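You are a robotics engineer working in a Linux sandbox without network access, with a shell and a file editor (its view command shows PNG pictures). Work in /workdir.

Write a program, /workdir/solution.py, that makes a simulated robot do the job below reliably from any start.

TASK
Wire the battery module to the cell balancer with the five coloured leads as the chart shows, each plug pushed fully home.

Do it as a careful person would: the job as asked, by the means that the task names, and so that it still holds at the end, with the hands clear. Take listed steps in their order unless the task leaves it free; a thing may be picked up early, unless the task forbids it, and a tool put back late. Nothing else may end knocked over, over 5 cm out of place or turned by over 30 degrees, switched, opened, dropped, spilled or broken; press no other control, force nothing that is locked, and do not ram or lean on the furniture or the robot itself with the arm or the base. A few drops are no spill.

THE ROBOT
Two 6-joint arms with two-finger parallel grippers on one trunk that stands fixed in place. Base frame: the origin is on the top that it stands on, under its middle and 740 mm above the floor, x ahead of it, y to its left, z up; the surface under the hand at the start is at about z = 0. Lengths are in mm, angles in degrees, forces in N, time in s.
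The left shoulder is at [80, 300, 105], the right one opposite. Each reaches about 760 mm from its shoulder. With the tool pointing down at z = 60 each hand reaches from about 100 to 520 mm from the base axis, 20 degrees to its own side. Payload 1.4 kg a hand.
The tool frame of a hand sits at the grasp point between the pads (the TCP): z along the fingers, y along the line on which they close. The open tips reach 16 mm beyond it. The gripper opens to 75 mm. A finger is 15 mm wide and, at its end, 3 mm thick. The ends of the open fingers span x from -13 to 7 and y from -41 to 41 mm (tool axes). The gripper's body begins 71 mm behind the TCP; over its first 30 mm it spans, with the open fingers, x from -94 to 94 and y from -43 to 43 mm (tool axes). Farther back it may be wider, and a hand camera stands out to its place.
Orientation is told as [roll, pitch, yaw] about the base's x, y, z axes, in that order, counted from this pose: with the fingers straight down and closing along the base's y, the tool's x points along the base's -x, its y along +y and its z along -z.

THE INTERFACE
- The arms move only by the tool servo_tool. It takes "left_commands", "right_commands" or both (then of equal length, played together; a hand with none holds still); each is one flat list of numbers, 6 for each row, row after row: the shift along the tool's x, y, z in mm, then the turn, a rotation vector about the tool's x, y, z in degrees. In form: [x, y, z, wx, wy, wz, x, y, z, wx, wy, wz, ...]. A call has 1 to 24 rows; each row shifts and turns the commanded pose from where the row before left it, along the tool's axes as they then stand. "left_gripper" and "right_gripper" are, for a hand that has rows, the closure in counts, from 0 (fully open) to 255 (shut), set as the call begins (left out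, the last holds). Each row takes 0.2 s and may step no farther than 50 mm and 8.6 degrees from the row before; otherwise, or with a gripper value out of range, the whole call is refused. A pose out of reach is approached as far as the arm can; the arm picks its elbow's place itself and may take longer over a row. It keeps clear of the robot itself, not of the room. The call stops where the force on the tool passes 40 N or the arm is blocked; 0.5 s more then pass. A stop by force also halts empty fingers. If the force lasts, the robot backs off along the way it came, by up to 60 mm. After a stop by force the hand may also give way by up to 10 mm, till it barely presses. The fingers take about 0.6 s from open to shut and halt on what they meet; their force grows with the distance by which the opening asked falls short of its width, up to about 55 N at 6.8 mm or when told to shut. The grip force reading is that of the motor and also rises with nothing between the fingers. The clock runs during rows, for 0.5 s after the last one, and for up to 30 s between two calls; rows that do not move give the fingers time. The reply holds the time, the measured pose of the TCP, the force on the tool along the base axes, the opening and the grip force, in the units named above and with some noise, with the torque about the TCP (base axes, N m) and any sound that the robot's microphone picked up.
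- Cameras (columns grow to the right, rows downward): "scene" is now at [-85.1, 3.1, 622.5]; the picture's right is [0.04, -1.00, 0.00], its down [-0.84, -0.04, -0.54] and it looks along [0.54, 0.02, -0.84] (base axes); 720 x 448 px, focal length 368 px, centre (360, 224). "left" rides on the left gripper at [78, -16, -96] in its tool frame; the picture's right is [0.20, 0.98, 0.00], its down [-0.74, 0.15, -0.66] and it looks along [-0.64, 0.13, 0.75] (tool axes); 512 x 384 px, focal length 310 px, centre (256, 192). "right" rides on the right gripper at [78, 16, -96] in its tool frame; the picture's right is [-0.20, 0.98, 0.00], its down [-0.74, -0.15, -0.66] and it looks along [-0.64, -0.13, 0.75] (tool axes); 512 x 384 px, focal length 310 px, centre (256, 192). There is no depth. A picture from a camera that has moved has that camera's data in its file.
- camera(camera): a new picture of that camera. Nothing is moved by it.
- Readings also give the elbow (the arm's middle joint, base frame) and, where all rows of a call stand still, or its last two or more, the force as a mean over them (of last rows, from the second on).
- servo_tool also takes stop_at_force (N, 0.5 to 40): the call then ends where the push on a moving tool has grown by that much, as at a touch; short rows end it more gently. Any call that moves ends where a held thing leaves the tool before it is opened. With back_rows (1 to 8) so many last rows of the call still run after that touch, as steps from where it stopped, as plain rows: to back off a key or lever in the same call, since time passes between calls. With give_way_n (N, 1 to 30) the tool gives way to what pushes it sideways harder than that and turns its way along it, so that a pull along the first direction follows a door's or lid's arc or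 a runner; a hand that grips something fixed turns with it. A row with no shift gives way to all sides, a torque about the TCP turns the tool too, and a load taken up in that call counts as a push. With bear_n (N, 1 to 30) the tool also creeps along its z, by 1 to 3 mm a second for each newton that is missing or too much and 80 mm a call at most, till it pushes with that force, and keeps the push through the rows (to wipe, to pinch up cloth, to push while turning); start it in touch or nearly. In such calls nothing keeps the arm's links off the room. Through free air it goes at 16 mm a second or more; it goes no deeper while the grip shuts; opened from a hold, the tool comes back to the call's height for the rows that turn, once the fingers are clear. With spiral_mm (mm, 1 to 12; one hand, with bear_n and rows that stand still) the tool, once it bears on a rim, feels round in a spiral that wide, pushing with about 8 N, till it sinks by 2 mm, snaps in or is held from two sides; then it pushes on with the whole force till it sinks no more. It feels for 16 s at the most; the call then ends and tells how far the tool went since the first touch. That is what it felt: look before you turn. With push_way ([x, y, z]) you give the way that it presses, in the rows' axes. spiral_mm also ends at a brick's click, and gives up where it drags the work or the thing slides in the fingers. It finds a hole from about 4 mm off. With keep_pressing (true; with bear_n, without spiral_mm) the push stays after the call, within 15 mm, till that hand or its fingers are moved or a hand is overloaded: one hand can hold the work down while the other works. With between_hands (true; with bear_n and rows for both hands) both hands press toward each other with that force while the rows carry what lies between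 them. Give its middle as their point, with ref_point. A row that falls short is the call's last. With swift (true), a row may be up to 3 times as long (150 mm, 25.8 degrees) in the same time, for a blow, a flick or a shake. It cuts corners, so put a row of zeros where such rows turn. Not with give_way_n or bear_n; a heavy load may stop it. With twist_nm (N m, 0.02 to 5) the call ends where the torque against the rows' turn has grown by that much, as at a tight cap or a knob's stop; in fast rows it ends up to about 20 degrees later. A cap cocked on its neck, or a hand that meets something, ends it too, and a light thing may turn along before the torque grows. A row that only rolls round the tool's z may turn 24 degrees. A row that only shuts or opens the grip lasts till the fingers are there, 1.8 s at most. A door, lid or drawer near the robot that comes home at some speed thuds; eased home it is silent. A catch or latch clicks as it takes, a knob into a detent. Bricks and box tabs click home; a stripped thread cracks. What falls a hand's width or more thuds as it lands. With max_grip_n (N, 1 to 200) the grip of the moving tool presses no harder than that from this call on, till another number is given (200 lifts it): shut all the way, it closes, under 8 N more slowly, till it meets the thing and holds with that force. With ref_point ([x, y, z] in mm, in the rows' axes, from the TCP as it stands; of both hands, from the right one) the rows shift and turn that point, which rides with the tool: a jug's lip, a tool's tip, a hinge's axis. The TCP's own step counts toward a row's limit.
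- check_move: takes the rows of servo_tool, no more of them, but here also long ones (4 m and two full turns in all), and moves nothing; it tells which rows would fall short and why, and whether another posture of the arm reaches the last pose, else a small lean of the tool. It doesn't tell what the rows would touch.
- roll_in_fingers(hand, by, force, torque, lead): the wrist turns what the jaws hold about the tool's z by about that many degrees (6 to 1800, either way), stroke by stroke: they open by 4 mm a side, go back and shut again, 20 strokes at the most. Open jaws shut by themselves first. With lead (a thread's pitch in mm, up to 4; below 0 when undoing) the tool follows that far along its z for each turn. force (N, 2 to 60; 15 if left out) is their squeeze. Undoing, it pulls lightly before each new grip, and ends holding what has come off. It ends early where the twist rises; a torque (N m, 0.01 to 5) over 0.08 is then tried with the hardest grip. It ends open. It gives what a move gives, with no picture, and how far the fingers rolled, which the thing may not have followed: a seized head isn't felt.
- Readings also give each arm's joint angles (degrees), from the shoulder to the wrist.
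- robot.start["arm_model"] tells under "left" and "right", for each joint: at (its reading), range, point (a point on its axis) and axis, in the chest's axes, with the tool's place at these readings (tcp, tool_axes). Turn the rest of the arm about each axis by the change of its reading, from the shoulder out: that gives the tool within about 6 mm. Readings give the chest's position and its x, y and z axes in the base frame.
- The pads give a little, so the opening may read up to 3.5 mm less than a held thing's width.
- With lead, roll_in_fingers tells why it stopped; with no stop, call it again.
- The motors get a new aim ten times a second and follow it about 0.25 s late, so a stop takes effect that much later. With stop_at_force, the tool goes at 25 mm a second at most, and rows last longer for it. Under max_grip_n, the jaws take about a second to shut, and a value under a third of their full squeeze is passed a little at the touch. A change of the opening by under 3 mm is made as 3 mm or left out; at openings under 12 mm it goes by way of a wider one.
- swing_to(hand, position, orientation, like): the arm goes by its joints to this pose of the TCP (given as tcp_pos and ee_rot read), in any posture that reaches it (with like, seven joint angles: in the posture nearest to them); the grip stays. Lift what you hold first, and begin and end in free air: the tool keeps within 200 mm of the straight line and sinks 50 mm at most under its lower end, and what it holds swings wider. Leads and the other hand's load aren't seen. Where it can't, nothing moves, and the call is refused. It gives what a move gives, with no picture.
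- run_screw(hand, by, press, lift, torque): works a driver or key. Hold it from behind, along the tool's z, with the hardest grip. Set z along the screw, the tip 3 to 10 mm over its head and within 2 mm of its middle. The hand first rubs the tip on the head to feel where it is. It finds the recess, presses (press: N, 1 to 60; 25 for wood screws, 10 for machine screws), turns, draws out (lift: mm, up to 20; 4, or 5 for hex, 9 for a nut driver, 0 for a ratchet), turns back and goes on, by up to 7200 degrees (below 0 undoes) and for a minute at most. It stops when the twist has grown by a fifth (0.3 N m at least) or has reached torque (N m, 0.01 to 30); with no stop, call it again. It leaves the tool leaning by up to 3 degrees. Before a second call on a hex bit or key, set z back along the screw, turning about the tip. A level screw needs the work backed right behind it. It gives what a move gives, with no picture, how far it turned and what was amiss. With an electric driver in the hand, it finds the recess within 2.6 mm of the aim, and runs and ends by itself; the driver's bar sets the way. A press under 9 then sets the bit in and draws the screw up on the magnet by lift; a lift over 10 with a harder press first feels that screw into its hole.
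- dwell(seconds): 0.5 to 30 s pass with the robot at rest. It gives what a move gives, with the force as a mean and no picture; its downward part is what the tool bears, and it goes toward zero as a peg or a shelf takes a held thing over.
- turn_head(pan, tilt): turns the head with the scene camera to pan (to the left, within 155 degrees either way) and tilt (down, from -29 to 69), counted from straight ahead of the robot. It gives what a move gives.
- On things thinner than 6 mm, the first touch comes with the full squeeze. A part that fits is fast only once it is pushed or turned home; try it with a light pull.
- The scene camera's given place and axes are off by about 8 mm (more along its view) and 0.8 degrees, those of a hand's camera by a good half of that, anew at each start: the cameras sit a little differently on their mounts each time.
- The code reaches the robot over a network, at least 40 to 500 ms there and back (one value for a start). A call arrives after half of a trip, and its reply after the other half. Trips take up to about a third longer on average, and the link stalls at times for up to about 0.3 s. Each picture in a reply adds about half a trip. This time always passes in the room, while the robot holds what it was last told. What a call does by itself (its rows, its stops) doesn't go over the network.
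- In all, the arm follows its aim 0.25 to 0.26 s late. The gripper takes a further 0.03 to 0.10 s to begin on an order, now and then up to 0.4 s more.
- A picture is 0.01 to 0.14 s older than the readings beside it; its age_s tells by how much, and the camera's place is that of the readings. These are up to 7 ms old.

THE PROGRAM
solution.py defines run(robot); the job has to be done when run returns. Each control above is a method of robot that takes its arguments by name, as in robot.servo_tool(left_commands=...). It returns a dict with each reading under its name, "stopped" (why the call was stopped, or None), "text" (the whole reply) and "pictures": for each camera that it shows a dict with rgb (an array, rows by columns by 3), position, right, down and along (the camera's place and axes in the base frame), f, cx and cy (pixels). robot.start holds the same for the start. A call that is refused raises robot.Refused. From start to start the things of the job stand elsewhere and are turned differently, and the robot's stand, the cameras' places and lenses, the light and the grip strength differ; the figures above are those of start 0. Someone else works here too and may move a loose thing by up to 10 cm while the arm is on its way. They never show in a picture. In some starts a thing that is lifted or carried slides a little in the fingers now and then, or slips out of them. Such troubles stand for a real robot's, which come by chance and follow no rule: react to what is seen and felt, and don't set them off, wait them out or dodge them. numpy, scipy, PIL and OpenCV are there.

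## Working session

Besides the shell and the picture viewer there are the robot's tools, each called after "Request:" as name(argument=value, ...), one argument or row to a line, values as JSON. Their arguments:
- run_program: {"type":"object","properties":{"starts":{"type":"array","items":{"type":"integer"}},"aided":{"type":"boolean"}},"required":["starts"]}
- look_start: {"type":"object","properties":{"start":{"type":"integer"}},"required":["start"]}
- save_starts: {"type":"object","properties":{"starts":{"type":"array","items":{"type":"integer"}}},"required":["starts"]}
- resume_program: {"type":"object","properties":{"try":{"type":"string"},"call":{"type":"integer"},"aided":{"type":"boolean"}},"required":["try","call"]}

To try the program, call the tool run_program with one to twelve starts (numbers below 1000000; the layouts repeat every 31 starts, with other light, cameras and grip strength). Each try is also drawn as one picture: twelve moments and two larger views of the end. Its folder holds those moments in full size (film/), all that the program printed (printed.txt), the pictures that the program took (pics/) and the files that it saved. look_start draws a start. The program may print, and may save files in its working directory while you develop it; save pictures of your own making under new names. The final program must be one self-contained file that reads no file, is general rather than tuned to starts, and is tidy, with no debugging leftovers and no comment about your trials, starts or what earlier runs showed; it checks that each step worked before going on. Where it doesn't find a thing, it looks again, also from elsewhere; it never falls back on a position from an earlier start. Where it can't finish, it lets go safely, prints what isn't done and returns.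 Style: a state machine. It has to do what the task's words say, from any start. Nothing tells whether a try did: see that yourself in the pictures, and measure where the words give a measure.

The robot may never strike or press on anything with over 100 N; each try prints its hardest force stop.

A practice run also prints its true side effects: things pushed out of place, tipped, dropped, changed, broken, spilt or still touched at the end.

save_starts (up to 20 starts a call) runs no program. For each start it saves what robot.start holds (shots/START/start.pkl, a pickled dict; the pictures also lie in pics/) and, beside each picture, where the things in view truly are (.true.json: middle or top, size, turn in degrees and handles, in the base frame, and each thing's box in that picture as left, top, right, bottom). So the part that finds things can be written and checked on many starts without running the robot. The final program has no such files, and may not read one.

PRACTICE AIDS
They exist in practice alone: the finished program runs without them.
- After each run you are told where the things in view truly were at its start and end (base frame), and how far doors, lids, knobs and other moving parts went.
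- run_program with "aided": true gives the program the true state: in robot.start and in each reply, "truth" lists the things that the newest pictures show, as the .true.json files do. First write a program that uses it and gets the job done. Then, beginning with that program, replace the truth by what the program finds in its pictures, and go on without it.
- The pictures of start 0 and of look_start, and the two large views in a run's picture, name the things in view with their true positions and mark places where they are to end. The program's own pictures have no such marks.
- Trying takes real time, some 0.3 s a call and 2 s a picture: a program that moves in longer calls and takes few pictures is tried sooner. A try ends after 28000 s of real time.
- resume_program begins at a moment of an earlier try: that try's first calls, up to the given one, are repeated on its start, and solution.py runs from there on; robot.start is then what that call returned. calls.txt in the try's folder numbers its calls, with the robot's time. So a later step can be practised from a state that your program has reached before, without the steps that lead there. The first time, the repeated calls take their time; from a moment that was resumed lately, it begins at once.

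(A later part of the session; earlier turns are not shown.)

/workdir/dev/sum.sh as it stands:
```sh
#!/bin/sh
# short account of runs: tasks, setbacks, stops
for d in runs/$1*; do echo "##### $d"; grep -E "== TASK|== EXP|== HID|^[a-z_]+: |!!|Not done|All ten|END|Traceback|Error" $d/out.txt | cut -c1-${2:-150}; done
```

View /workdir/tmp/a.png

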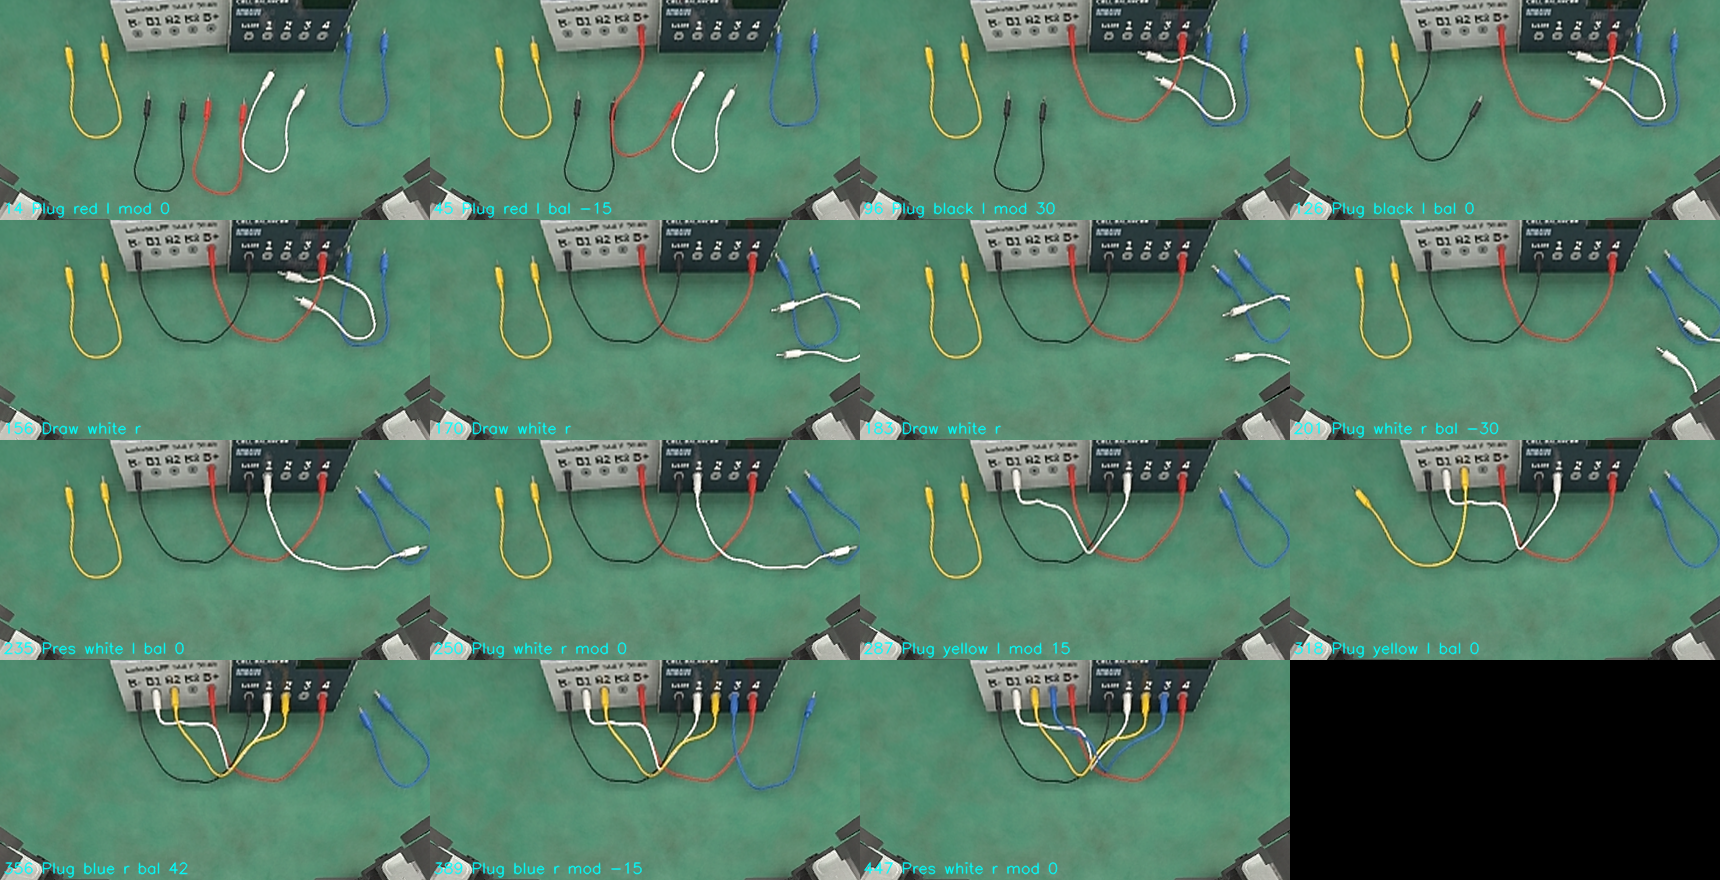

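Request:
run_program(
  starts=[31,34,35,36,38,41,42,44,45,46,47,48],
  aided=true,
)

```text
start 31: the program ran to its end; ended at 587 s after 268 calls; force stops 0; side effects: none; picture: runs/022_start31/film.png
truly, at the start (base frame, mm): black balance lead middle [173.0, 129.0, 2.0]; black banana plug middle [279.0, 155.0, 6.0], turned -95.0 degrees; black banana plug middle [274.0, 86.0, 6.0], turned -95.0 degrees; white balance lead middle [139.0, -25.0, 4.0]; white banana plug middle [240.0, 18.0, 6.0], turned -85.0 degrees; white banana plug middle [246.0, -51.0, 6.0], turned -85.0 degrees; yellow balance lead middle [299.0, 389.0, 2.0]; yellow banana plug middle [407.0, 372.0, 6.0], turned -117.0 degrees; yellow banana plug middle [375.0, 310.0, 6.0], turned -117.0 degrees; blue balance lead middle [330.0, -330.0, 2.0]; blue banana plug middle [399.0, -245.0, 6.0], turned -57.0 degrees; blue banana plug middle [437.0, -303.0, 6.0], turned -57.0 degrees; red balance lead middle [201.0, 20.0, 2.0]; red banana plug middle [305.0, 55.0, 6.0], turned -90.0 degrees; red banana plug middle [305.0, -15.0, 6.0], turned -90.0 degrees; tapped module middle [463.0, 122.0, 57.0], turned -93.0 degrees
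truly, at the end (base frame, mm): black balance lead middle [287.0, 95.0, 21.0]; black banana plug middle [389.0, 194.0, 40.0], turned -92.0 degrees; black banana plug middle [360.0, -20.0, 40.0], turned -90.0 degrees; white balance lead middle [134.0, 108.0, 2.0]; white banana plug middle [244.0, 176.0, 6.0], turned -71.0 degrees; white banana plug middle [227.0, 40.0, 6.0], turned -98.0 degrees; yellow balance lead middle [299.0, 389.0, 2.0]; yellow banana plug middle [407.0, 372.0, 6.0], turned -117.0 degrees; yellow banana plug middle [375.0, 310.0, 6.0], turned -117.0 degrees; blue balance lead middle [330.0, -330.0, 2.0]; blue banana plug middle [399.0, -245.0, 6.0], turned -57.0 degrees; blue banana plug middle [437.0, -303.0, 6.0], turned -57.0 degrees; red balance lead middle [284.0, -41.0, 18.0]; red banana plug middle [382.0, 58.0, 40.0], turned -92.0 degrees; red banana plug middle [360.0, -156.0, 40.0], turned -91.0 degrees
seated 4 setbacks 16

start 34: the program did not end by itself; ended at 606 s after 384 calls; force stops 1, the hardest at 40 N; side effects: bw blue lead b is still touched; picture: runs/022_start34/film.png
truly, at the start (base frame, mm): black balance lead middle [210.0, 125.0, 2.0]; black banana plug middle [320.0, 135.0, 6.0], turned -103.0 degrees; black banana plug middle [304.0, 67.0, 6.0], turned -103.0 degrees; white balance lead middle [175.0, -129.0, 3.0]; white banana plug middle [249.0, -48.0, 6.0], turned -60.0 degrees; white banana plug middle [284.0, -108.0, 6.0], turned -61.0 degrees; yellow balance lead middle [356.0, 261.0, 2.0]; yellow banana plug middle [444.0, 326.0, 6.0], turned -72.0 degrees; yellow banana plug middle [465.0, 260.0, 6.0], turned -72.0 degrees; blue balance lead middle [263.0, -337.0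, 2.0]; blue banana plug middle [341.0, -260.0, 6.0], turned -64.0 degrees; blue banana plug middle [372.0, -323.0, 6.0], turned -64.0 degrees; red balance lead middle [257.0, -32.0, 2.0]; red banana plug middle [361.0, 5.0, 6.0], turned -89.0 degrees; red banana plug middle [362.0, -65.0, 6.0], turned -89.0 degrees; tapped module middle [502.0, 70.0, 57.0], turned -90.0 degrees
truly, at the end (base frame, mm): black balance lead middle [328.0, 37.0, 18.0]; black banana plug middle [425.0, 138.0, 40.0], turned -90.0 degrees; black banana plug middle [410.0, -70.0, 40.0], turned -90.0 degrees; white balance lead middle [342.0, 4.0, 30.0]; white banana plug middle [410.0, -104.0, 40.0], turned -90.0 degrees; white banana plug middle [425.0, 104.0, 40.0], turned -90.0 degrees; yellow balance lead middle [333.0, -26.0, 29.0]; yellow banana plug middle [410.0, -138.0, 40.0], turned -90.0 degrees; yellow banana plug middle [425.0, 70.0, 40.0], turned -90.0 degrees; blue balance lead middle [325.0, -64.0, 39.0]; blue banana plug middle [410.0, -172.0, 40.0], turned -90.0 degrees; blue banana plug middle [387.0, 35.0, 74.0], turned -91.0 degrees; red balance lead middle [328.0, -101.0, 17.0]; red banana plug middle [425.0, 2.0, 40.0], turned -90.0 degrees; red banana plug middle [410.0, -206.0, 40.0], turned -90.0 degrees; tapped module middle [502.0, 70.0, 57.0], turned -90.0 degrees

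start 35: the program ran to its end; ended at 862 s after 447 calls; force stops 0; side effects: none; picture: runs/022_start35/film.png
truly, at the start (base frame, mm): black balance lead middle [193.0, 160.0, 2.0]; black banana plug middle [303.0, 164.0, 6.0], turned -106.0 degrees; black banana plug middle [284.0, 97.0, 6.0], turned -106.0 degrees; white balance lead middle [182.0, -80.0, 2.0]; white banana plug middle [287.0, -47.0, 6.0], turned -91.0 degrees; white banana plug middle [286.0, -116.0, 6.0], turned -91.0 degrees; yellow balance lead middle [332.0, 308.0, 2.0]; yellow banana plug middle [431.0, 355.0, 6.0], turned -83.0 degrees; yellow banana plug middle [440.0, 286.0, 6.0], turned -83.0 degrees; blue balance lead middle [213.0, -250.0, 2.0]; blue banana plug middle [285.0, -167.0, 6.0], turned -59.0 degrees; blue banana plug middle [321.0, -227.0, 6.0], turned -59.0 degrees; red balance lead middle [211.0, 32.0, 2.0]; red banana plug middle [319.0, 56.0, 6.0], turned -96.0 degrees; red banana plug middle [312.0, -14.0, 6.0], turned -96.0 degrees; tapped module middle [465.0, 132.0, 57.0], turned -83.0 degrees
truly, at the end (base frame, mm): black balance lead middle [280.0, 87.0, 20.0]; black banana plug middle [380.0, 190.0, 40.0], turned -83.0 degrees; black banana plug middle [360.0, -20.0, 40.0], turned -90.0 degrees; white balance lead middle [282.0, 52.0, 21.0]; white banana plug middle [384.0, 156.0, 40.0], turned -83.0 degrees; white banana plug middle [360.0, -54.0, 40.0], turned -90.0 degrees; yellow balance lead middle [296.0, 22.0, 31.0]; yellow banana plug middle [360.0, -88.0, 40.0], turned -90.0 degrees; yellow banana plug middle [388.0, 123.0, 40.0], turned -83.0 degrees; blue balance lead middle [298.0, -18.0, 31.0]; blue banana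 plug middle [360.0, -122.0, 40.0], turned -90.0 degrees; blue banana plug middle [393.0, 89.0, 40.0], turned -83.0 degrees; red balance lead middle [287.0, -44.0, 43.0]; red banana plug middle [396.0, 55.0, 40.0], turned -82.0 degrees; red banana plug middle [360.0, -156.0, 40.0], turned -90.0 degrees
seated 10 setbacks 4

start 36: the program ran to its end; ended at 1008 s after 485 calls; force stops 0; side effects: none; picture: runs/022_start36/film.png
truly, at the start (base frame, mm): black balance lead middle [249.0, 152.0, 3.0]; black banana plug middle [360.0, 129.0, 6.0], turned -118.0 degrees; black banana plug middle [319.0, 70.0, 6.0], turned -121.0 degrees; white balance lead middle [141.0, -43.0, 3.0]; white banana plug middle [251.0, -37.0, 6.0], turned -105.0 degrees; white banana plug middle [232.0, -104.0, 6.0], turned -105.0 degrees; yellow balance lead middle [216.0, 190.0, 3.0]; yellow banana plug middle [310.0, 247.0, 6.0], turned -77.0 degrees; yellow banana plug middle [326.0, 179.0, 6.0], turned -82.0 degrees; blue balance lead middle [288.0, -327.0, 2.0]; blue banana plug middle [392.0, -292.0, 6.0], turned -90.0 degrees; blue banana plug middle [392.0, -362.0, 6.0], turned -90.0 degrees; red balance lead middle [242.0, -26.0, 3.0]; red banana plug middle [356.0, -8.0, 6.0], turned -118.0 degrees; red banana plug middle [323.0, -70.0, 6.0], turned -118.0 degrees; tapped module middle [476.0, 90.0, 57.0], turned -86.0 degrees
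truly, at the end (base frame, mm): black balance lead middle [315.0, 40.0, 20.0]; black banana plug middle [395.0, 152.0, 40.0], turned -86.0 degrees; black banana plug middle [410.0, -70.0, 40.0], turned -90.0 degrees; white balance lead middle [319.0, -8.0, 26.0]; white banana plug middle [397.0, 118.0, 40.0], turned -86.0 degrees; white banana plug middle [410.0, -104.0, 40.0], turned -90.0 degrees; yellow balance lead middle [333.0, -28.0, 31.0]; yellow banana plug middle [410.0, -138.0, 40.0], turned -90.0 degrees; yellow banana plug middle [399.0, 84.0, 40.0], turned -86.0 degrees; blue balance lead middle [329.0, -62.0, 34.0]; blue banana plug middle [410.0, -172.0, 40.0], turned -90.0 degrees; blue banana plug middle [402.0, 50.0, 40.0], turned -86.0 degrees; red balance lead middle [322.0, -105.0, 18.0]; red banana plug middle [404.0, 17.0, 40.0], turned -86.0 degrees; red banana plug middle [410.0, -206.0, 40.0], turned -90.0 degrees
seated 10 setbacks 4

start 38: the program ran to its end; ended at 756 s after 439 calls; force stops 0; side effects: none; picture: runs/022_start38/film.png
truly, at the start (base frame, mm): black balance lead middle [295.0, 78.0, 2.0]; black banana plug middle [354.0, 170.0, 6.0], turned -56.0 degrees; black banana plug middle [399.0, 114.0, 6.0], turned -53.0 degrees; white balance lead middle [196.0, -137.0, 2.0]; white banana plug middle [275.0, -60.0, 6.0], turned -64.0 degrees; white banana plug middle [305.0, -123.0, 6.0], turned -64.0 degrees; yellow balance lead middle [339.0, 353.0, 2.0]; yellow banana plug middle [445.0, 325.0, 6.0], turned -124.0 degrees; yellow banana plug middle [406.0, 266.0, 6.0], turned -124.0 degrees; blue balance lead middle [366.0, -231.0, 2.0]; blue banana plug middle [476.0, -240.0,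 6.0], turned -113.0 degrees; blue banana plug middle [448.0, -304.0, 6.0], turned -113.0 degrees; red balance lead middle [251.0, 62.0, 4.0]; red banana plug middle [360.0, 53.0, 6.0], turned -113.0 degrees; red banana plug middle [335.0, -10.0, 6.0], turned -114.0 degrees; tapped module middle [523.0, 124.0, 57.0], turned -94.0 degrees
truly, at the end (base frame, mm): black balance lead middle [346.0, 100.0, 19.0]; black banana plug middle [452.0, 197.0, 40.0], turned -94.0 degrees; black banana plug middle [410.0, -20.0, 40.0], turned -90.0 degrees; white balance lead middle [355.0, 58.0, 32.0]; white banana plug middle [410.0, -54.0, 40.0], turned -90.0 degrees; white banana plug middle [449.0, 163.0, 40.0], turned -94.0 degrees; yellow balance lead middle [350.0, 33.0, 29.0]; yellow banana plug middle [410.0, -88.0, 40.0], turned -90.0 degrees; yellow banana plug middle [446.0, 129.0, 40.0], turned -94.0 degrees; blue balance lead middle [351.0, -5.0, 31.0]; blue banana plug middle [410.0, -122.0, 40.0], turned -90.0 degrees; blue banana plug middle [444.0, 95.0, 40.0], turned -94.0 degrees; red balance lead middle [340.0, -39.0, 17.0]; red banana plug middle [441.0, 62.0, 40.0], turned -94.0 degrees; red banana plug middle [410.0, -156.0, 40.0], turned -90.0 degrees
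seated 10 setbacks 1

start 41: the program did not end by itself; ended at 439 s after 247 calls; force stops 1, the hardest at 40 N; side effects: none; picture: runs/022_start41/film.png
truly, at the start (base frame, mm): black balance lead middle [256.0, 80.0, 4.0]; black banana plug middle [359.0, 122.0, 6.0], turned -84.0 degrees; black banana plug middle [361.0, 52.0, 6.0], turned -87.0 degrees; white balance lead middle [224.0, -159.0, 2.0]; white banana plug middle [327.0, -121.0, 6.0], turned -88.0 degrees; white banana plug middle [329.0, -191.0, 6.0], turned -88.0 degrees; yellow balance lead middle [304.0, 247.0, 2.0]; yellow banana plug middle [412.0, 227.0, 6.0], turned -119.0 degrees; yellow banana plug middle [378.0, 166.0, 6.0], turned -119.0 degrees; blue balance lead middle [325.0, -299.0, 2.0]; blue banana plug middle [424.0, -251.0, 6.0], turned -83.0 degrees; blue banana plug middle [433.0, -320.0, 6.0], turned -83.0 degrees; red balance lead middle [235.0, -7.0, 3.0]; red banana plug middle [336.0, 13.0, 6.0], turned -101.0 degrees; red banana plug middle [339.0, -58.0, 6.0], turned -99.0 degrees; tapped module middle [487.0, 78.0, 57.0], turned -90.0 degrees
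truly, at the end (base frame, mm): black balance lead middle [320.0, 63.0, 17.0]; black banana plug middle [410.0, 146.0, 40.0], turned -90.0 degrees; black banana plug middle [397.0, 69.0, 6.0], turned -39.0 degrees; white balance lead middle [155.0, 44.0, 2.0]; white banana plug middle [245.0, 6.0, 6.0], turned -138.0 degrees; white banana plug middle [210.0, -67.0, 6.0], turned -143.0 degrees; yellow balance lead middle [304.0, 247.0, 2.0]; yellow banana plug middle [412.0, 227.0, 6.0], turned -119.0 degrees; yellow banana plug middle [378.0, 166.0, 6.0], turned -119.0 degrees; blue balance lead middle [325.0, -299.0, 2.0]; blue banana plug middle [424.0, -251.0, 6.0], turned -83.0 degrees; blue banana plug middle [433.0, -320.0, 6.0], turned -83.0 degrees; red balance lead middle [327.0, -86.0, 27.0]; red banana plug middle [410.0, 10.0, 40.0], turned -90.0 degrees; red banana plug middle [410.0, -206.0, 40.0], turned -91.0 degrees

start 42: the program ran to its end; ended at 648 s after 380 calls; force stops 0; side effects: none; picture: runs/022_start42/film.png
truly, at the start (base frame, mm): black balance lead middle [265.0, 152.0, 2.0]; black banana plug middle [369.0, 186.0, 6.0], turned -90.0 degrees; black banana plug middle [369.0, 116.0, 6.0], turned -90.0 degrees; white balance lead middle [190.0, -83.0, 2.0]; white banana plug middle [298.0, -62.0, 6.0], turned -97.0 degrees; white banana plug middle [289.0, -131.0, 6.0], turned -97.0 degrees; yellow balance lead middle [296.0, 284.0, 2.0]; yellow banana plug middle [406.0, 292.0, 6.0], turned -104.0 degrees; yellow banana plug middle [389.0, 225.0, 6.0], turned -104.0 degrees; blue balance lead middle [328.0, -249.0, 2.0]; blue banana plug middle [437.0, -249.0, 6.0], turned -109.0 degrees;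 blue banana plug middle [415.0, -315.0, 6.0], turned -109.0 degrees; red balance lead middle [261.0, 44.0, 2.0]; red banana plug middle [369.0, 65.0, 6.0], turned -98.0 degrees; red banana plug middle [360.0, -4.0, 6.0], turned -98.0 degrees; tapped module middle [525.0, 129.0, 57.0], turned -88.0 degrees
truly, at the end (base frame, mm): black balance lead middle [340.0, 94.0, 19.0]; black banana plug middle [446.0, 195.0, 40.0], turned -88.0 degrees; black banana plug middle [410.0, -20.0, 40.0], turned -90.0 degrees; white balance lead middle [340.0, 60.0, 21.0]; white banana plug middle [447.0, 161.0, 40.0], turned -88.0 degrees; white banana plug middle [410.0, -54.0, 40.0], turned -90.0 degrees; yellow balance lead middle [351.0, 28.0, 31.0]; yellow banana plug middle [410.0, -88.0, 40.0], turned -91.0 degrees; yellow banana plug middle [448.0, 127.0, 40.0], turned -88.0 degrees; blue balance lead middle [353.0, -8.0, 35.0]; blue banana plug middle [410.0, -122.0, 40.0], turned -90.0 degrees; blue banana plug middle [449.0, 93.0, 40.0], turned -88.0 degrees; red balance lead middle [343.0, -42.0, 18.0]; red banana plug middle [450.0, 59.0, 40.0], turned -88.0 degrees; red banana plug middle [410.0, -156.0, 40.0], turned -90.0 degrees
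seated 10 setbacks 1

start 44: the program ran to its end; ended at 755 s after 468 calls; force stops 0; side effects: none; picture: runs/022_start44/film.png
truly, at the start (base frame, mm): black balance lead middle [238.0, 118.0, 6.0]; black banana plug middle [341.0, 160.0, 6.0], turned -81.0 degrees; black banana plug middle [341.0, 98.0, 6.0], turned -86.0 degrees; white balance lead middle [263.0, -84.0, 2.0]; white banana plug middle [370.0, -59.0, 6.0], turned -96.0 degrees; white banana plug middle [363.0, -129.0, 6.0], turned -96.0 degrees; yellow balance lead middle [253.0, 216.0, 2.0]; yellow banana plug middle [320.0, 302.0, 6.0], turned -56.0 degrees; yellow banana plug middle [360.0, 245.0, 6.0], turned -62.0 degrees; blue balance lead middle [317.0, -194.0, 2.0]; blue banana plug middle [423.0, -225.0, 6.0], turned -125.0 degrees; blue banana plug middle [382.0, -282.0, 6.0], turned -125.0 degrees; red balance lead middle [248.0, 27.0, 3.0]; red banana plug middle [354.0, 53.0, 6.0], turned -93.0 degrees; red banana plug middle [349.0, -15.0, 6.0], turned -94.0 degrees; tapped module middle [494.0, 126.0, 57.0], turned -85.0 degrees
truly, at the end (base frame, mm): black balance lead middle [333.0, 67.0, 15.0]; black banana plug middle [412.0, 187.0, 40.0], turned -85.0 degrees; black banana plug middle [410.0, -20.0, 40.0], turned -90.0 degrees; white balance lead middle [322.0, 48.0, 18.0]; white banana plug middle [414.0, 153.0, 40.0], turned -85.0 degrees; white banana plug middle [410.0, -54.0, 40.0], turned -90.0 degrees; yellow balance lead middle [334.0, 17.0, 33.0]; yellow banana plug middle [410.0, -88.0, 40.0], turned -90.0 degrees; yellow banana plug middle [417.0, 120.0, 40.0], turned -85.0 degrees; blue balance lead middle [333.0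, -16.0, 33.0]; blue banana plug middle [410.0, -122.0, 40.0], turned -90.0 degrees; blue banana plug middle [420.0, 86.0, 40.0], turned -85.0 degrees; red balance lead middle [344.0, -58.0, 18.0]; red banana plug middle [423.0, 52.0, 40.0], turned -85.0 degrees; red banana plug middle [410.0, -156.0, 40.0], turned -90.0 degrees
seated 10 setbacks 4

start 45: the program ran to its end; ended at 736 s after 434 calls; force stops 0; side effects: none; picture: runs/022_start45/film.png
truly, at the start (base frame, mm): black balance lead middle [213.0, 121.0, 2.0]; black banana plug middle [322.0, 136.0, 6.0], turned -101.0 degrees; black banana plug middle [309.0, 68.0, 6.0], turned -101.0 degrees; white balance lead middle [182.0, -106.0, 3.0]; white banana plug middle [276.0, -49.0, 6.0], turned -78.0 degrees; white banana plug middle [291.0, -118.0, 6.0], turned -77.0 degrees; yellow balance lead middle [347.0, 306.0, 2.0]; yellow banana plug middle [456.0, 291.0, 6.0], turned -116.0 degrees; yellow banana plug middle [425.0, 229.0, 6.0], turned -116.0 degrees; blue balance lead middle [340.0, -319.0, 2.0]; blue banana plug middle [448.0, -300.0, 6.0], turned -98.0 degrees; blue banana plug middle [438.0, -369.0, 6.0], turned -98.0 degrees; red balance lead middle [255.0, -21.0, 2.0]; red banana plug middle [364.0, -6.0, 6.0], turned -101.0 degrees; red banana plug middle [351.0, -75.0, 6.0], turned -101.0 degrees; tapped module middle [486.0, 76.0, 57.0], turned -92.0 degrees
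truly, at the end (base frame, mm): black balance lead middle [323.0, 41.0, 19.0]; black banana plug middle [411.0, 147.0, 40.0], turned -92.0 degrees; black banana plug middle [410.0, -70.0, 40.0], turned -90.0 degrees; white balance lead middle [322.0, 5.0, 20.0]; white banana plug middle [410.0, 113.0, 40.0], turned -92.0 degrees; white banana plug middle [410.0, -104.0, 40.0], turned -90.0 degrees; yellow balance lead middle [331.0, -23.0, 31.0]; yellow banana plug middle [410.0, -138.0, 40.0], turned -90.0 degrees; yellow banana plug middle [409.0, 79.0, 40.0], turned -92.0 degrees; blue balance lead middle [333.0, -58.0, 31.0]; blue banana plug middle [410.0, -172.0, 40.0], turned -90.0 degrees; blue banana plug middle [407.0, 45.0, 40.0], turned -91.0 degrees; red balance lead middle [321.0, -96.0, 17.0]; red banana plug middle [406.0, 11.0, 40.0], turned -92.0 degrees; red banana plug middle [410.0, -206.0, 40.0], turned -90.0 degrees
seated 10 setbacks 1

start 46: the program ran to its end; ended at 668 s after 400 calls; force stops 0; side effects: none; picture: runs/022_start46/film.png
truly, at the start (base frame, mm): black balance lead middle [229.0, 74.0, 2.0]; black banana plug middle [331.0, 106.0, 6.0], turned -88.0 degrees; black banana plug middle [335.0, 36.0, 6.0], turned -96.0 degrees; white balance lead middle [258.0, -191.0, 2.0]; white banana plug middle [337.0, -115.0, 6.0], turned -65.0 degrees; white banana plug middle [367.0, -179.0, 6.0], turned -65.0 degrees; yellow balance lead middle [247.0, 235.0, 2.0]; yellow banana plug middle [348.0, 280.0, 6.0], turned -85.0 degrees; yellow banana plug middle [354.0, 210.0, 6.0], turned -85.0 degrees; blue balance lead middle [284.0, -350.0, 2.0]; blue banana plug middle [372.0, -285.0, 6.0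], turned -72.0 degrees; blue banana plug middle [394.0, -351.0, 6.0], turned -72.0 degrees; red balance lead middle [251.0, -30.0, 2.0]; red banana plug middle [355.0, 5.0, 6.0], turned -90.0 degrees; red banana plug middle [355.0, -65.0, 6.0], turned -90.0 degrees; tapped module middle [469.0, 81.0, 57.0], turned -89.0 degrees
truly, at the end (base frame, mm): black balance lead middle [313.0, 35.0, 20.0]; black banana plug middle [391.0, 148.0, 40.0], turned -89.0 degrees; black banana plug middle [410.0, -70.0, 40.0], turned -90.0 degrees; white balance lead middle [324.0, -3.0, 31.0]; white banana plug middle [410.0, -104.0, 40.0], turned -90.0 degrees; white banana plug middle [392.0, 114.0, 40.0], turned -89.0 degrees; yellow balance lead middle [322.0, -28.0, 33.0]; yellow banana plug middle [410.0, -138.0, 40.0], turned -91.0 degrees; yellow banana plug middle [392.0, 80.0, 40.0], turned -89.0 degrees; blue balance lead middle [325.0, -61.0, 31.0]; blue banana plug middle [410.0, -172.0, 40.0], turned -90.0 degrees; blue banana plug middle [392.0, 46.0, 40.0], turned -89.0 degrees; red balance lead middle [314.0, -100.0, 18.0]; red banana plug middle [393.0, 12.0, 40.0], turned -89.0 degrees; red banana plug middle [410.0, -206.0, 40.0], turned -90.0 degrees
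seated 10 setbacks 1

start 47: the program ran to its end; ended at 841 s after 433 calls; force stops 0; side effects: none; picture: runs/022_start47/film.png
truly, at the start (base frame, mm): black balance lead middle [296.0, 166.0, 2.0]; black banana plug middle [398.0, 207.0, 6.0], turned -87.0 degrees; black banana plug middle [402.0, 138.0, 6.0], turned -87.0 degrees; white balance lead middle [161.0, 34.0, 2.0]; white banana plug middle [262.0, 78.0, 6.0], turned -85.0 degrees; white banana plug middle [268.0, 8.0, 6.0], turned -85.0 degrees; yellow balance lead middle [348.0, 434.0, 2.0]; yellow banana plug middle [457.0, 416.0, 6.0], turned -118.0 degrees; yellow banana plug middle [424.0, 355.0, 6.0], turned -118.0 degrees; blue balance lead middle [399.0, -176.0, 2.0]; blue banana plug middle [513.0, -194.0, 6.0], turned -128.0 degrees; blue banana plug middle [470.0, -249.0, 6.0], turned -128.0 degrees; red balance lead middle [250.0, 25.0, 3.0]; red banana plug middle [348.0, 75.0, 6.0], turned -82.0 degrees; red banana plug middle [357.0, 6.0, 6.0], turned -82.0 degrees; tapped module middle [523.0, 180.0, 57.0], turned -89.0 degrees
truly, at the end (base frame, mm): black balance lead middle [340.0, 143.0, 18.0]; black banana plug middle [445.0, 247.0, 40.0], turned -89.0 degrees; black banana plug middle [410.0, 30.0, 40.0], turned -90.0 degrees; white balance lead middle [339.0, 110.0, 22.0]; white banana plug middle [445.0, 213.0, 40.0], turned -89.0 degrees; white banana plug middle [410.0, -4.0, 40.0], turned -90.0 degrees; yellow balance lead middle [351.0, 79.0, 31.0]; yellow banana plug middle [410.0, -38.0, 40.0], turned -91.0 degrees; yellow banana plug middle [446.0, 179.0, 40.0], turned -89.0 degrees; blue balance lead middle [350.0, 42.0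, 35.0]; blue banana plug middle [410.0, -72.0, 40.0], turned -90.0 degrees; blue banana plug middle [446.0, 145.0, 40.0], turned -89.0 degrees; red balance lead middle [341.0, 9.0, 18.0]; red banana plug middle [447.0, 111.0, 40.0], turned -89.0 degrees; red banana plug middle [410.0, -106.0, 40.0], turned -91.0 degrees
seated 10 setbacks 2

start 48: the program ran to its end; ended at 946 s after 538 calls; force stops 1, the hardest at 40 N; side effects: none; picture: runs/022_start48/film.png
truly, at the start (base frame, mm): black balance lead middle [203.0, 77.0, 2.0]; black banana plug middle [302.0, 126.0, 6.0], turned -83.0 degrees; black banana plug middle [311.0, 57.0, 6.0], turned -83.0 degrees; white balance lead middle [251.0, -180.0, 3.0]; white banana plug middle [370.0, -165.0, 6.0], turned -92.0 degrees; white banana plug middle [336.0, -197.0, 6.0], turned -77.0 degrees; yellow balance lead middle [257.0, 182.0, 2.0]; yellow banana plug middle [354.0, 234.0, 6.0], turned -81.0 degrees; yellow banana plug middle [365.0, 165.0, 6.0], turned -81.0 degrees; blue balance lead middle [243.0, -309.0, 2.0]; blue banana plug middle [347.0, -273.0, 6.0], turned -89.0 degrees; blue banana plug middle [348.0, -343.0, 6.0], turned -89.0 degrees; red balance lead middle [232.0, -90.0, 2.0]; red banana plug middle [301.0, -4.0, 6.0], turned -56.0 degrees; red banana plug middle [340.0, -63.0, 6.0], turned -60.0 degrees; tapped module middle [501.0, 75.0, 57.0], turned -91.0 degrees
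truly, at the end (base frame, mm): black balance lead middle [329.0, 41.0, 20.0]; black banana plug middle [425.0, 144.0, 40.0], turned -91.0 degrees; black banana plug middle [410.0, -70.0, 40.0], turned -90.0 degrees; white balance lead middle [399.0, 29.0, 52.0]; white banana plug middle [424.0, 110.0, 40.0], turned -91.0 degrees; white banana plug middle [410.0, -104.0, 40.0], turned -91.0 degrees; yellow balance lead middle [347.0, -22.0, 29.0]; yellow banana plug middle [410.0, -138.0, 40.0], turned -90.0 degrees; yellow banana plug middle [424.0, 76.0, 40.0], turned -91.0 degrees; blue balance lead middle [340.0, -59.0, 32.0]; blue banana plug middle [410.0, -172.0, 40.0], turned -90.0 degrees; blue banana plug middle [421.0, 42.0, 40.0], turned -90.0 degrees; red balance lead middle [328.0, -96.0, 18.0]; red banana plug middle [422.0, 8.0, 40.0], turned -91.0 degrees; red banana plug middle [410.0, -206.0, 40.0], turned -90.0 degrees
seated 10 setbacks 8
```

```bash
cd /workdir; for n in 34 41; do ls runs/022_start$n; tail -n 5 runs/022_start$n/printed.txt | cut -c1-300; tail -n 4 runs/022_start$n/calls.txt | cut -c1-200; tail -n 12 runs/022_start$n/out.txt | cut -c1-200; done; sh dev/sum.sh 022_start31 140
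```

```text
calls.txt
film
film.png
out.txt
pics
printed.txt
solution.py
381 602.5 s servo_tool
382 603.9 s servo_tool
383 605.1 s servo_tool
384 606.4 s camera
      move n=5 at [ 361.3 -302.6   82.4] err [-2.1  0.3 -2.6] 
[374] t=592.7 carry
      move n=2 at [ 359.7 -282.9   82.3] err [ 0.1  0.6 -0.3] 
      move n=2 at [ 354.8 -233.8   82.5] err [-0.3  0.4 -0.4] 
      move n=2 at [ 350.5 -167.    85.1] err [ 1.7 -0.3  1.5] 
      move n=2 at [342.4 -94.6  84.8] err [ 0.3 -1.3  0.6] 
      move n=2 at [335.8 -27.8  86. ] err [-0.1 -2.   1.2] 
      move n=2 at [332.2  21.7  86.9] err [ 0.8 -1.9  1.7] 
      move n=2 at [330.8  40.7  88.4] err [ 1.1 -2.   3. ] 
      move n=2 at [366.3  42.7  90.4] err [ 3.4 -0.7  5. ] 
      move n=1 at [376.4  41.6  89. ] err [ 1.8 -2.1  3.6] 
      fit[384] girth n=27 hits=0.89 ok d=[-0.7 -0.2 -0.1] [-0.   0.9 -0.1]
calls.txt
film
film.png
out.txt
pics
printed.txt
solution.py
244 434.5 s camera
245 437.3 s turn_head
246 437.4 s camera
247 439.0 s turn_head
      move n=2 at [154.3 111.1  18.1] err [ 0.1 -0.1  1.6] 
[240] t=426.2 withdraw
      move n=4 at [152.1 111.8  95.3] err [-1.4  2.   0.3] 
      move n=19 at [192.3 487.7 168.5] err [ 0.4 -0.7 -1.5] 
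[243] t=434.4 survey
      fit[244] balancer n=176 hits=0.99 ok d=[ 0.1 -0.1  0.2] [-0.  0. -0.]
      fit[244] module n=145 hits=0.82 ok d=[ 0.2 -0.2 -0.2] [-0. -0. -0.]
      plugs black 
      plugs white 0.91(213 -75 6 h-52) 0.87(249 -3 6 h-52)
      plugs yellow 0.83(422 221 6 h-30) 0.80(386 161 6 h-30)
      plugs blue 0.87(436 -324 6 h0) 0.51(422 -256 6 h0)
      order black white yellow blue
##### runs/022_start31
  == TASK Plugg red cover 0.0 (310 54 6 h0) right module lean 0 cost 6
  == TASK Plugg red cover 0.0 (308 -22 6 h0) left balancer lean 0 cost 9
  == TASK Plugg black cover 0.0 (280 154 6 h0) left module lean 30 cost 47
  == HIDDEN white (78 -43 6 h133)
  == TASK Plugg black cover 0.0 (274 76 6 h-45) left balancer lean 0 cost -3
  == TASK Drawi white cover 0.0 (166 -16 6 h-22) right DRAW to (81 131 6 h-45) cost 241
  == EXPECT (169 16 6 h-52) (211 -5 6 h-46) [[44.0, -0.0, 175.0], [-38.0, -8.0, -151.0]]
  == TASK Drawi white cover 0.0 (190 -30 6 h-22) left DRAW to (177 18 6 h-50) cost 547
  == EXPECT (202 -27 6 h-59) (186 82 6 h0) [[0.0, -10.0, 0.0], [0.0, -10.0, 0.0]]
  == TASK Drawi white cover 0.0 (140 99 6 h-30) left DRAW to (165 143 6 h-50) cost 393
  == EXPECT (205 13 6 h-56) (189 79 6 h-23) [[0.0, -10.0, 0.0], [2.0, -10.0, 25.0]]
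  == TASK Drawi white cover 0.0 (188 9 6 h-24) left DRAW to (201 57 6 h-82) cost 420
  == EXPECT (203 21 6 h-77) (212 124 6 h-15) [[0.0, -10.0, 0.0], [0.0, -10.0, 0.0]]
  == TASK Drawi white cover 0.0 (198 131 6 h-38) right DRAW to (229 182 6 h65) cost 230
  == EXPECT (236 196 6 h65) (225 33 6 h-38) [[0.0, -10.0, 0.0], [0.0, -10.0, 0.0]]
withdraw: the hand is held back
withdraw: the hand is held back
withdraw: the hand is held back
withdraw: the hand is held back
withdraw: the hand is held back
withdraw: the hand is held back
withdraw: the hand is held back
withdraw: the hand is held back
withdraw: the hand is held back
withdraw: the hand is held back
withdraw: the hand is held back
Not done: white lead to the module, white lead to the balancer, yellow lead to the module, yellow lead to the balancer, blue lead to the mod
END t 586.7 cpu 74 setbacks 16
```

```bash
cd /workdir && free -m; cat /sys/fs/cgroup/memory.max /sys/fs/cgroup/memory.peak /sys/fs/cgroup/memory.events 2>&1 | head -12; dmesg 2>/dev/null | tail -5; df -h . /tmp | tail -2; ls -l --time-style=full-iso runs/022_*/out.txt runs/022_*/solution.py | awk '{print $7,$9}' | cut -c1-8,19- | sort | head -30; du -sh runs; ls -la runs/022_start48 | head -20
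```

```text
               total        used        free      shared  buff/cache   available
Mem:            3984         311        3737          13         119        3673
Swap:              0           0           0
cat: /sys/fs/cgroup/memory.max: No such file or directory
cat: /sys/fs/cgroup/memory.peak: No such file or directory
cat: /sys/fs/cgroup/memory.events: No such file or directory
/dev/vda        252G  4.1G   78G   6% /
/dev/vda        252G  4.1G   78G   6% /
00:46:13 runs/022_start46/solution.py
00:46:14 runs/022_start34/solution.py
00:46:14 runs/022_start35/solution.py
00:46:14 runs/022_start45/solution.py
00:46:22 runs/022_start36/solution.py
00:46:23 runs/022_start38/solution.py
00:46:23 runs/022_start42/solution.py
00:46:23 runs/022_start48/solution.py
00:46:32 runs/022_start47/solution.py
00:46:34 runs/022_start31/solution.py
00:46:34 runs/022_start41/solution.py
00:46:34 runs/022_start44/solution.py
00:55:24 runs/022_start41/out.txt
00:59:16 runs/022_start31/out.txt
01:01:32 runs/022_start34/out.txt
01:02:16 runs/022_start42/out.txt
01:03:48 runs/022_start46/out.txt
01:04:37 runs/022_start45/out.txt
01:05:31 runs/022_start38/out.txt
01:05:31 runs/022_start47/out.txt
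01:05:32 runs/022_start44/out.txt
01:06:14 runs/022_start35/out.txt
01:09:24 runs/022_start48/out.txt
01:09:25 runs/022_start36/out.txt
2.5G	runs
total 34244
drwxr-xr-x  4 agent agent     4096 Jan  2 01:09 .
drwxr-xr-x 57 agent agent     4096 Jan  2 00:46 ..
-rw-r--r--  1 agent agent    11835 Jan  1  1970 calls.txt
drwxr-xr-x  2 agent agent     4096 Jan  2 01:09 film
-rw-r--r--  1 agent agent  1464538 Jan  1  1970 film.png
-rw-r--r--  1 agent agent 33163860 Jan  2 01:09 log.pkl
-rw-r--r--  1 agent agent    61760 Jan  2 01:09 out.txt
drwxr-xr-x  2 agent agent    12288 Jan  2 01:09 pics
-rw-r--r--  1 agent agent       21 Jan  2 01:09 printed.txt
-rw-r--r--  1 agent agent   215444 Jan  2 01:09 rec.pkl
-rw-r--r--  1 agent agent   103982 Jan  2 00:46 solution.py
```

```bash
cd /workdir && cat src/c_world.py
```

```text
class World:
    """What is known about the cameras, the true places of the hands, the boxes and the plug at hand."""
    # Spreads of a plug's pose about its grip place: when first seen and by how much it may have moved, on the table and in the hand.
    LYING, NUDGED = (8, 6, 0.6, 0, 0.03, 0.15), (3, 3, 0, 0, 0, 0.1)
    HELD, CREEPING, SLIPPED = (1.2, 0.15, 0.8, 0, 0.025, 0.005), (0.3, 0, 0.2, 0, 0.008, 0.001), (4, 0, 2.5, 0, 0.2, 0)
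    IN_SOCKET = (4, 0.3, 0.3, 0, 0.02, 0.02)
    # A plug lies flat, or rests on its pin, or on its boot.
    WAYS_TO_LIE = (np.eye(4), tilted(radians(13), (0, 0, -PLUG_RADIUS)), tilted(radians(-10), (-BARREL, 0, -PLUG_RADIUS)))
    BOX_SHOVED, GEAR_PLAY = (6, 6, 0.05), radians([0.2, 0, 0, 0, 0, 0])

    def __init__(self, robot):
        self.robot, self.belief = robot, Belief()
        self.chains = {hand: Chain(robot.start, hand) for hand in HANDS}
        self.readings = robot.start
        self.mounts = {hand: inv(self.read_pose(hand)) @ self.given_pose(robot.start["pictures"][hand]) for hand in HANDS}
        self.last_seen_from = {hand: self.joints(hand) for hand in HANDS}
        self.belief.reset("scene eye", [7, 7, 12] + [0.014] * 3)
        for hand in HANDS:
            self.belief.reset(hand + " joints", radians([1.5, 1.2, 1.2, 2, 2, 2]))
            self.belief.reset(hand + " eye", [4, 4, 5] + [0.007] * 3)
        self.seated = {name: set() for name in BOXES}
        self.belief.reset("girth", [0])
        self.expect_plug(None, np.eye(4), self.LYING)

    @staticmethod
    def given_pose(picture):
        axes = np.transpose([picture[key] for key in ("right", "down", "along")])
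        return pose(picture["position"], Rotation.from_matrix(axes).as_matrix())

    def read_pose(self, hand):
        attitude = Rotation.from_euler("xyz", self.readings[hand + "_ee_rot"], degrees=True).as_matrix()
        return pose(self.readings[hand + "_tcp_pos"], attitude @ tool_attitude(0))

    def joints(self, hand, tool=None):
        rough = radians(self.readings[hand + "_joint angles"])[Chain.JOINTS]
        fine = self.chains[hand].solve(self.read_pose(hand) if tool is None else tool, rough, -0.1)
        return rough if fine is None else fine

    def tool(self, hand, q=None):
        """The true pose of a tool at these joint readings, or at the present ones."""
        return self.chains[hand].forward((self.joints(hand) if q is None else q) + self.belief[hand + " joints"])

    def width(self, hand):
        return self.readings[hand + "_width"]

    def box(self, name):
        return upright(*self.belief[name])

    def boxes(self):
        return {name: self.box(name) for name in BOXES if name in self.belief.slots}

    def socket(self, name, row):
        return self.box(name) @ socket_in_box(row)

    def plug(self):
        """The plug at hand: in the base frame while it lies, in the tool frame while it is held."""
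        return self.plug_base @ pose(GRIP_PLACE * X) @ nudge(self.belief["plug"]) @ pose(-GRIP_PLACE * X)

    def expect_plug(self, colour, frame, spread, holder=None):
        self.plug_colour, self.plug_base, self.holder = colour, frame, holder
        self.belief.reset("plug", spread)

    def scene_view(self, picture=None):
        picture = picture or self.robot.camera(camera="scene")["pictures"]["scene"]
        given, belief = self.given_pose(picture), self.belief
        belief.reset("sway", [1.5] * 3 + [0.002] * 3)
        view = View(picture, ["scene eye", "sway"], lambda: given @ nudge(belief["scene eye"] + belief["sway"]))
        for hand in HANDS:
            self.cover_arm(view, hand)
        self.cover_fixtures(view)
        return view

    def cover_arm(self, view, hand):
        q = self.joints(hand) + self.belief[hand + " joints"]
        tool, points, _ = self.chains[hand].links(q)
        corners = grid(*[(-42, 42)] * 3)
        for a, b in itertools.pairwise(points):
            view.cover(np.vstack([a + corners, b + corners]))
        view.cover(hand_points(hand, self.width(hand)), tool)

    def hand_view(self, hand):
        picture = self.robot.camera(camera=hand)["pictures"][hand]
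        belief, mount = self.belief, self.mounts[hand]
        q = self.joints(hand, self.given_pose(picture) @ inv(mount))
        belief.loosen(hand + " joints", 0.006 * np.sqrt(np.abs(q - self.last_seen_from[hand]) + 0.01) + self.GEAR_PLAY)
        self.last_seen_from[hand] = q
        belief.reset("sway", [0.15] * 3 + [0.0007] * 3)

        def tool():
            return self.tool(hand, q)

        view = View(picture, [hand + " joints", hand + " eye", "sway"],
                    lambda: tool() @ mount @ nudge(belief[hand + " eye"] + belief["sway"]), tool)
        for side in (-1, 1):
            points = finger_points(self.width(hand), side)
            view.cover(points[:5].reshape(-1, 3), tool())
            view.cover(points[4:].reshape(-1, 3), tool())
        view.cover(shell_points(*BODY) - 11 * Z, tool())
        self.cover_arm(view, HANDS[1 - HANDS.index(hand)])
        self.cover_fixtures(view)
        if self.holder == hand:
            self.fit_held_plug(view)
            view.cover(plug_points(), tool() @ self.plug(), 1)
        return view

    def fit_fingers(self, hand):
        """Find how a camera sits on its mount from the open fingers in its picture."""
        view, fingers = self.hand_view(hand), finger_outline(self.width(hand))
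        return Fit(self.belief, view, fingers, view.tool, []).run(0.55)

    def seated_plugs(self):
        return [self.socket(name, row) for name, rows in self.seated.items() for row in rows]

    def cover_fixtures(self, view):
        for plate, place in PLATES:
            view.cover(grid(*np.transpose(box_bounds(plate))), upright(*place, 0), 6)
        view.free_of_fixtures = view.free.copy()
        for frame in self.seated_plugs():
            view.cover(plug_points(0), frame, 1)

    def insist(self, fit, block, spread):
        """Fit a thing where it is believed to be; failing that, allow that it has moved, if the picture is clear about it."""
        if fit(0.5):
            return True
        cov = self.belief.cov.copy()
        self.belief.loosen(block, spread)
        if fit(0.62):
            return True
        self.belief.cov = cov
        return False

    def fit_box(self, view, name, least_hits=0.45):
        """Fit the face of a box; None if too little of it is in sight."""
        frame, eye = self.box(name), view.camera()[:3, 3]
        outline = face_outline(BOXES[name], set(ROWS) - self.seated[name])
        visible = view.shows(outline.points, frame) & (apply(inv(frame), eye)[0] < -0.3 * norm(eye - frame[:3, 3]))
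        for other, place in self.boxes().items():
            if other != name:
                visible &= ~hidden_by_box(BOXES[other], place, eye, apply(frame, outline.points), 1)
        if visible.sum() < 50:
            return None
        return Fit(self.belief, view, selected(outline, visible), lambda: self.box(name), [name]).run(least_hits)

    def find_box(self, view, name):
        """Follow a box where it is believed to be, else search the whole picture for it."""
        if name in self.belief.slots and self.fit_box(view, name):
            return True
        place = search_box(view, BOXES[name])
        if place is None:
            return False
        self.belief.reset(name, (8, 8, 0.06), place)
        return self.fit_box(view, name)

    def fit_plug(self, view, frame, wanted, least_hits):
        """Fit the plug at hand. Gloss and blur change how thick it looks, so its girth is fitted too."""
        belief = self.belief
        belief.reset("girth", [0.04])
        outline = plug_outline(self.plug_colour, apply(inv(frame()), view.camera()[:3, 3]))
        return Fit(belief, view, selected(outline, wanted(outline)), lambda: frame() * (1 + belief["girth"] * np.array([0, 1, 1, 0])),
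                   ["plug", "girth"]).run(least_hits)

    def fit_loose_plug(self, view, least_hits=0.5):
        return self.fit_plug(view, self.plug, lambda outline: view.shows(outline.points, self.plug()), least_hits)

    def find_lying_plug(self, view, colour, place, least_hits):
        """Fit a plug for each way in which it can lie, and keep the best; lying flat is the likeliest."""
        mean, cov, results = self.belief.mean, self.belief.cov, []
        for way, allowance in zip(self.WAYS_TO_LIE, (0, 0.15, 0.15)):
            self.belief.mean, self.belief.cov = mean.copy(), cov.copy()
            self.expect_plug(colour, place @ way, self.LYING)
            results.append((self.fit_loose_plug(view, least_hits) - allowance, self.plug_base, self.belief.mean, self.belief.cov))
        merit, self.plug_base, self.belief.mean, self.belief.cov = max(results, key=lambda result: result[0])
        return merit > 0

    def fit_held_plug(self, view):
        def frame():
            return view.tool() @ self.plug()

        def clear_of_fingers(outline):
            return np.abs(view.trace(outline, frame())[1][:, 1]) > 0.6

        self.belief.loosen("plug", self.CREEPING)
        return self.insist(lambda least_hits: self.fit_plug(view, frame, clear_of_fingers, least_hits + 0.1), "plug", self.SLIPPED)

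    def plug_gap(self, view, colour, socket):
        """How far a plug stands out of its socket; None if it can't be made out there."""
        view = copy.copy(view)
        view.free = view.free_of_fixtures
        for guess in (0, 7, 14):
            self.expect_plug(colour, socket @ pose(-guess * X), self.IN_SOCKET)
            if self.fit_loose_plug(view, 0.6):
                return -(inv(socket) @ self.plug())[0, 3]
        return None
```

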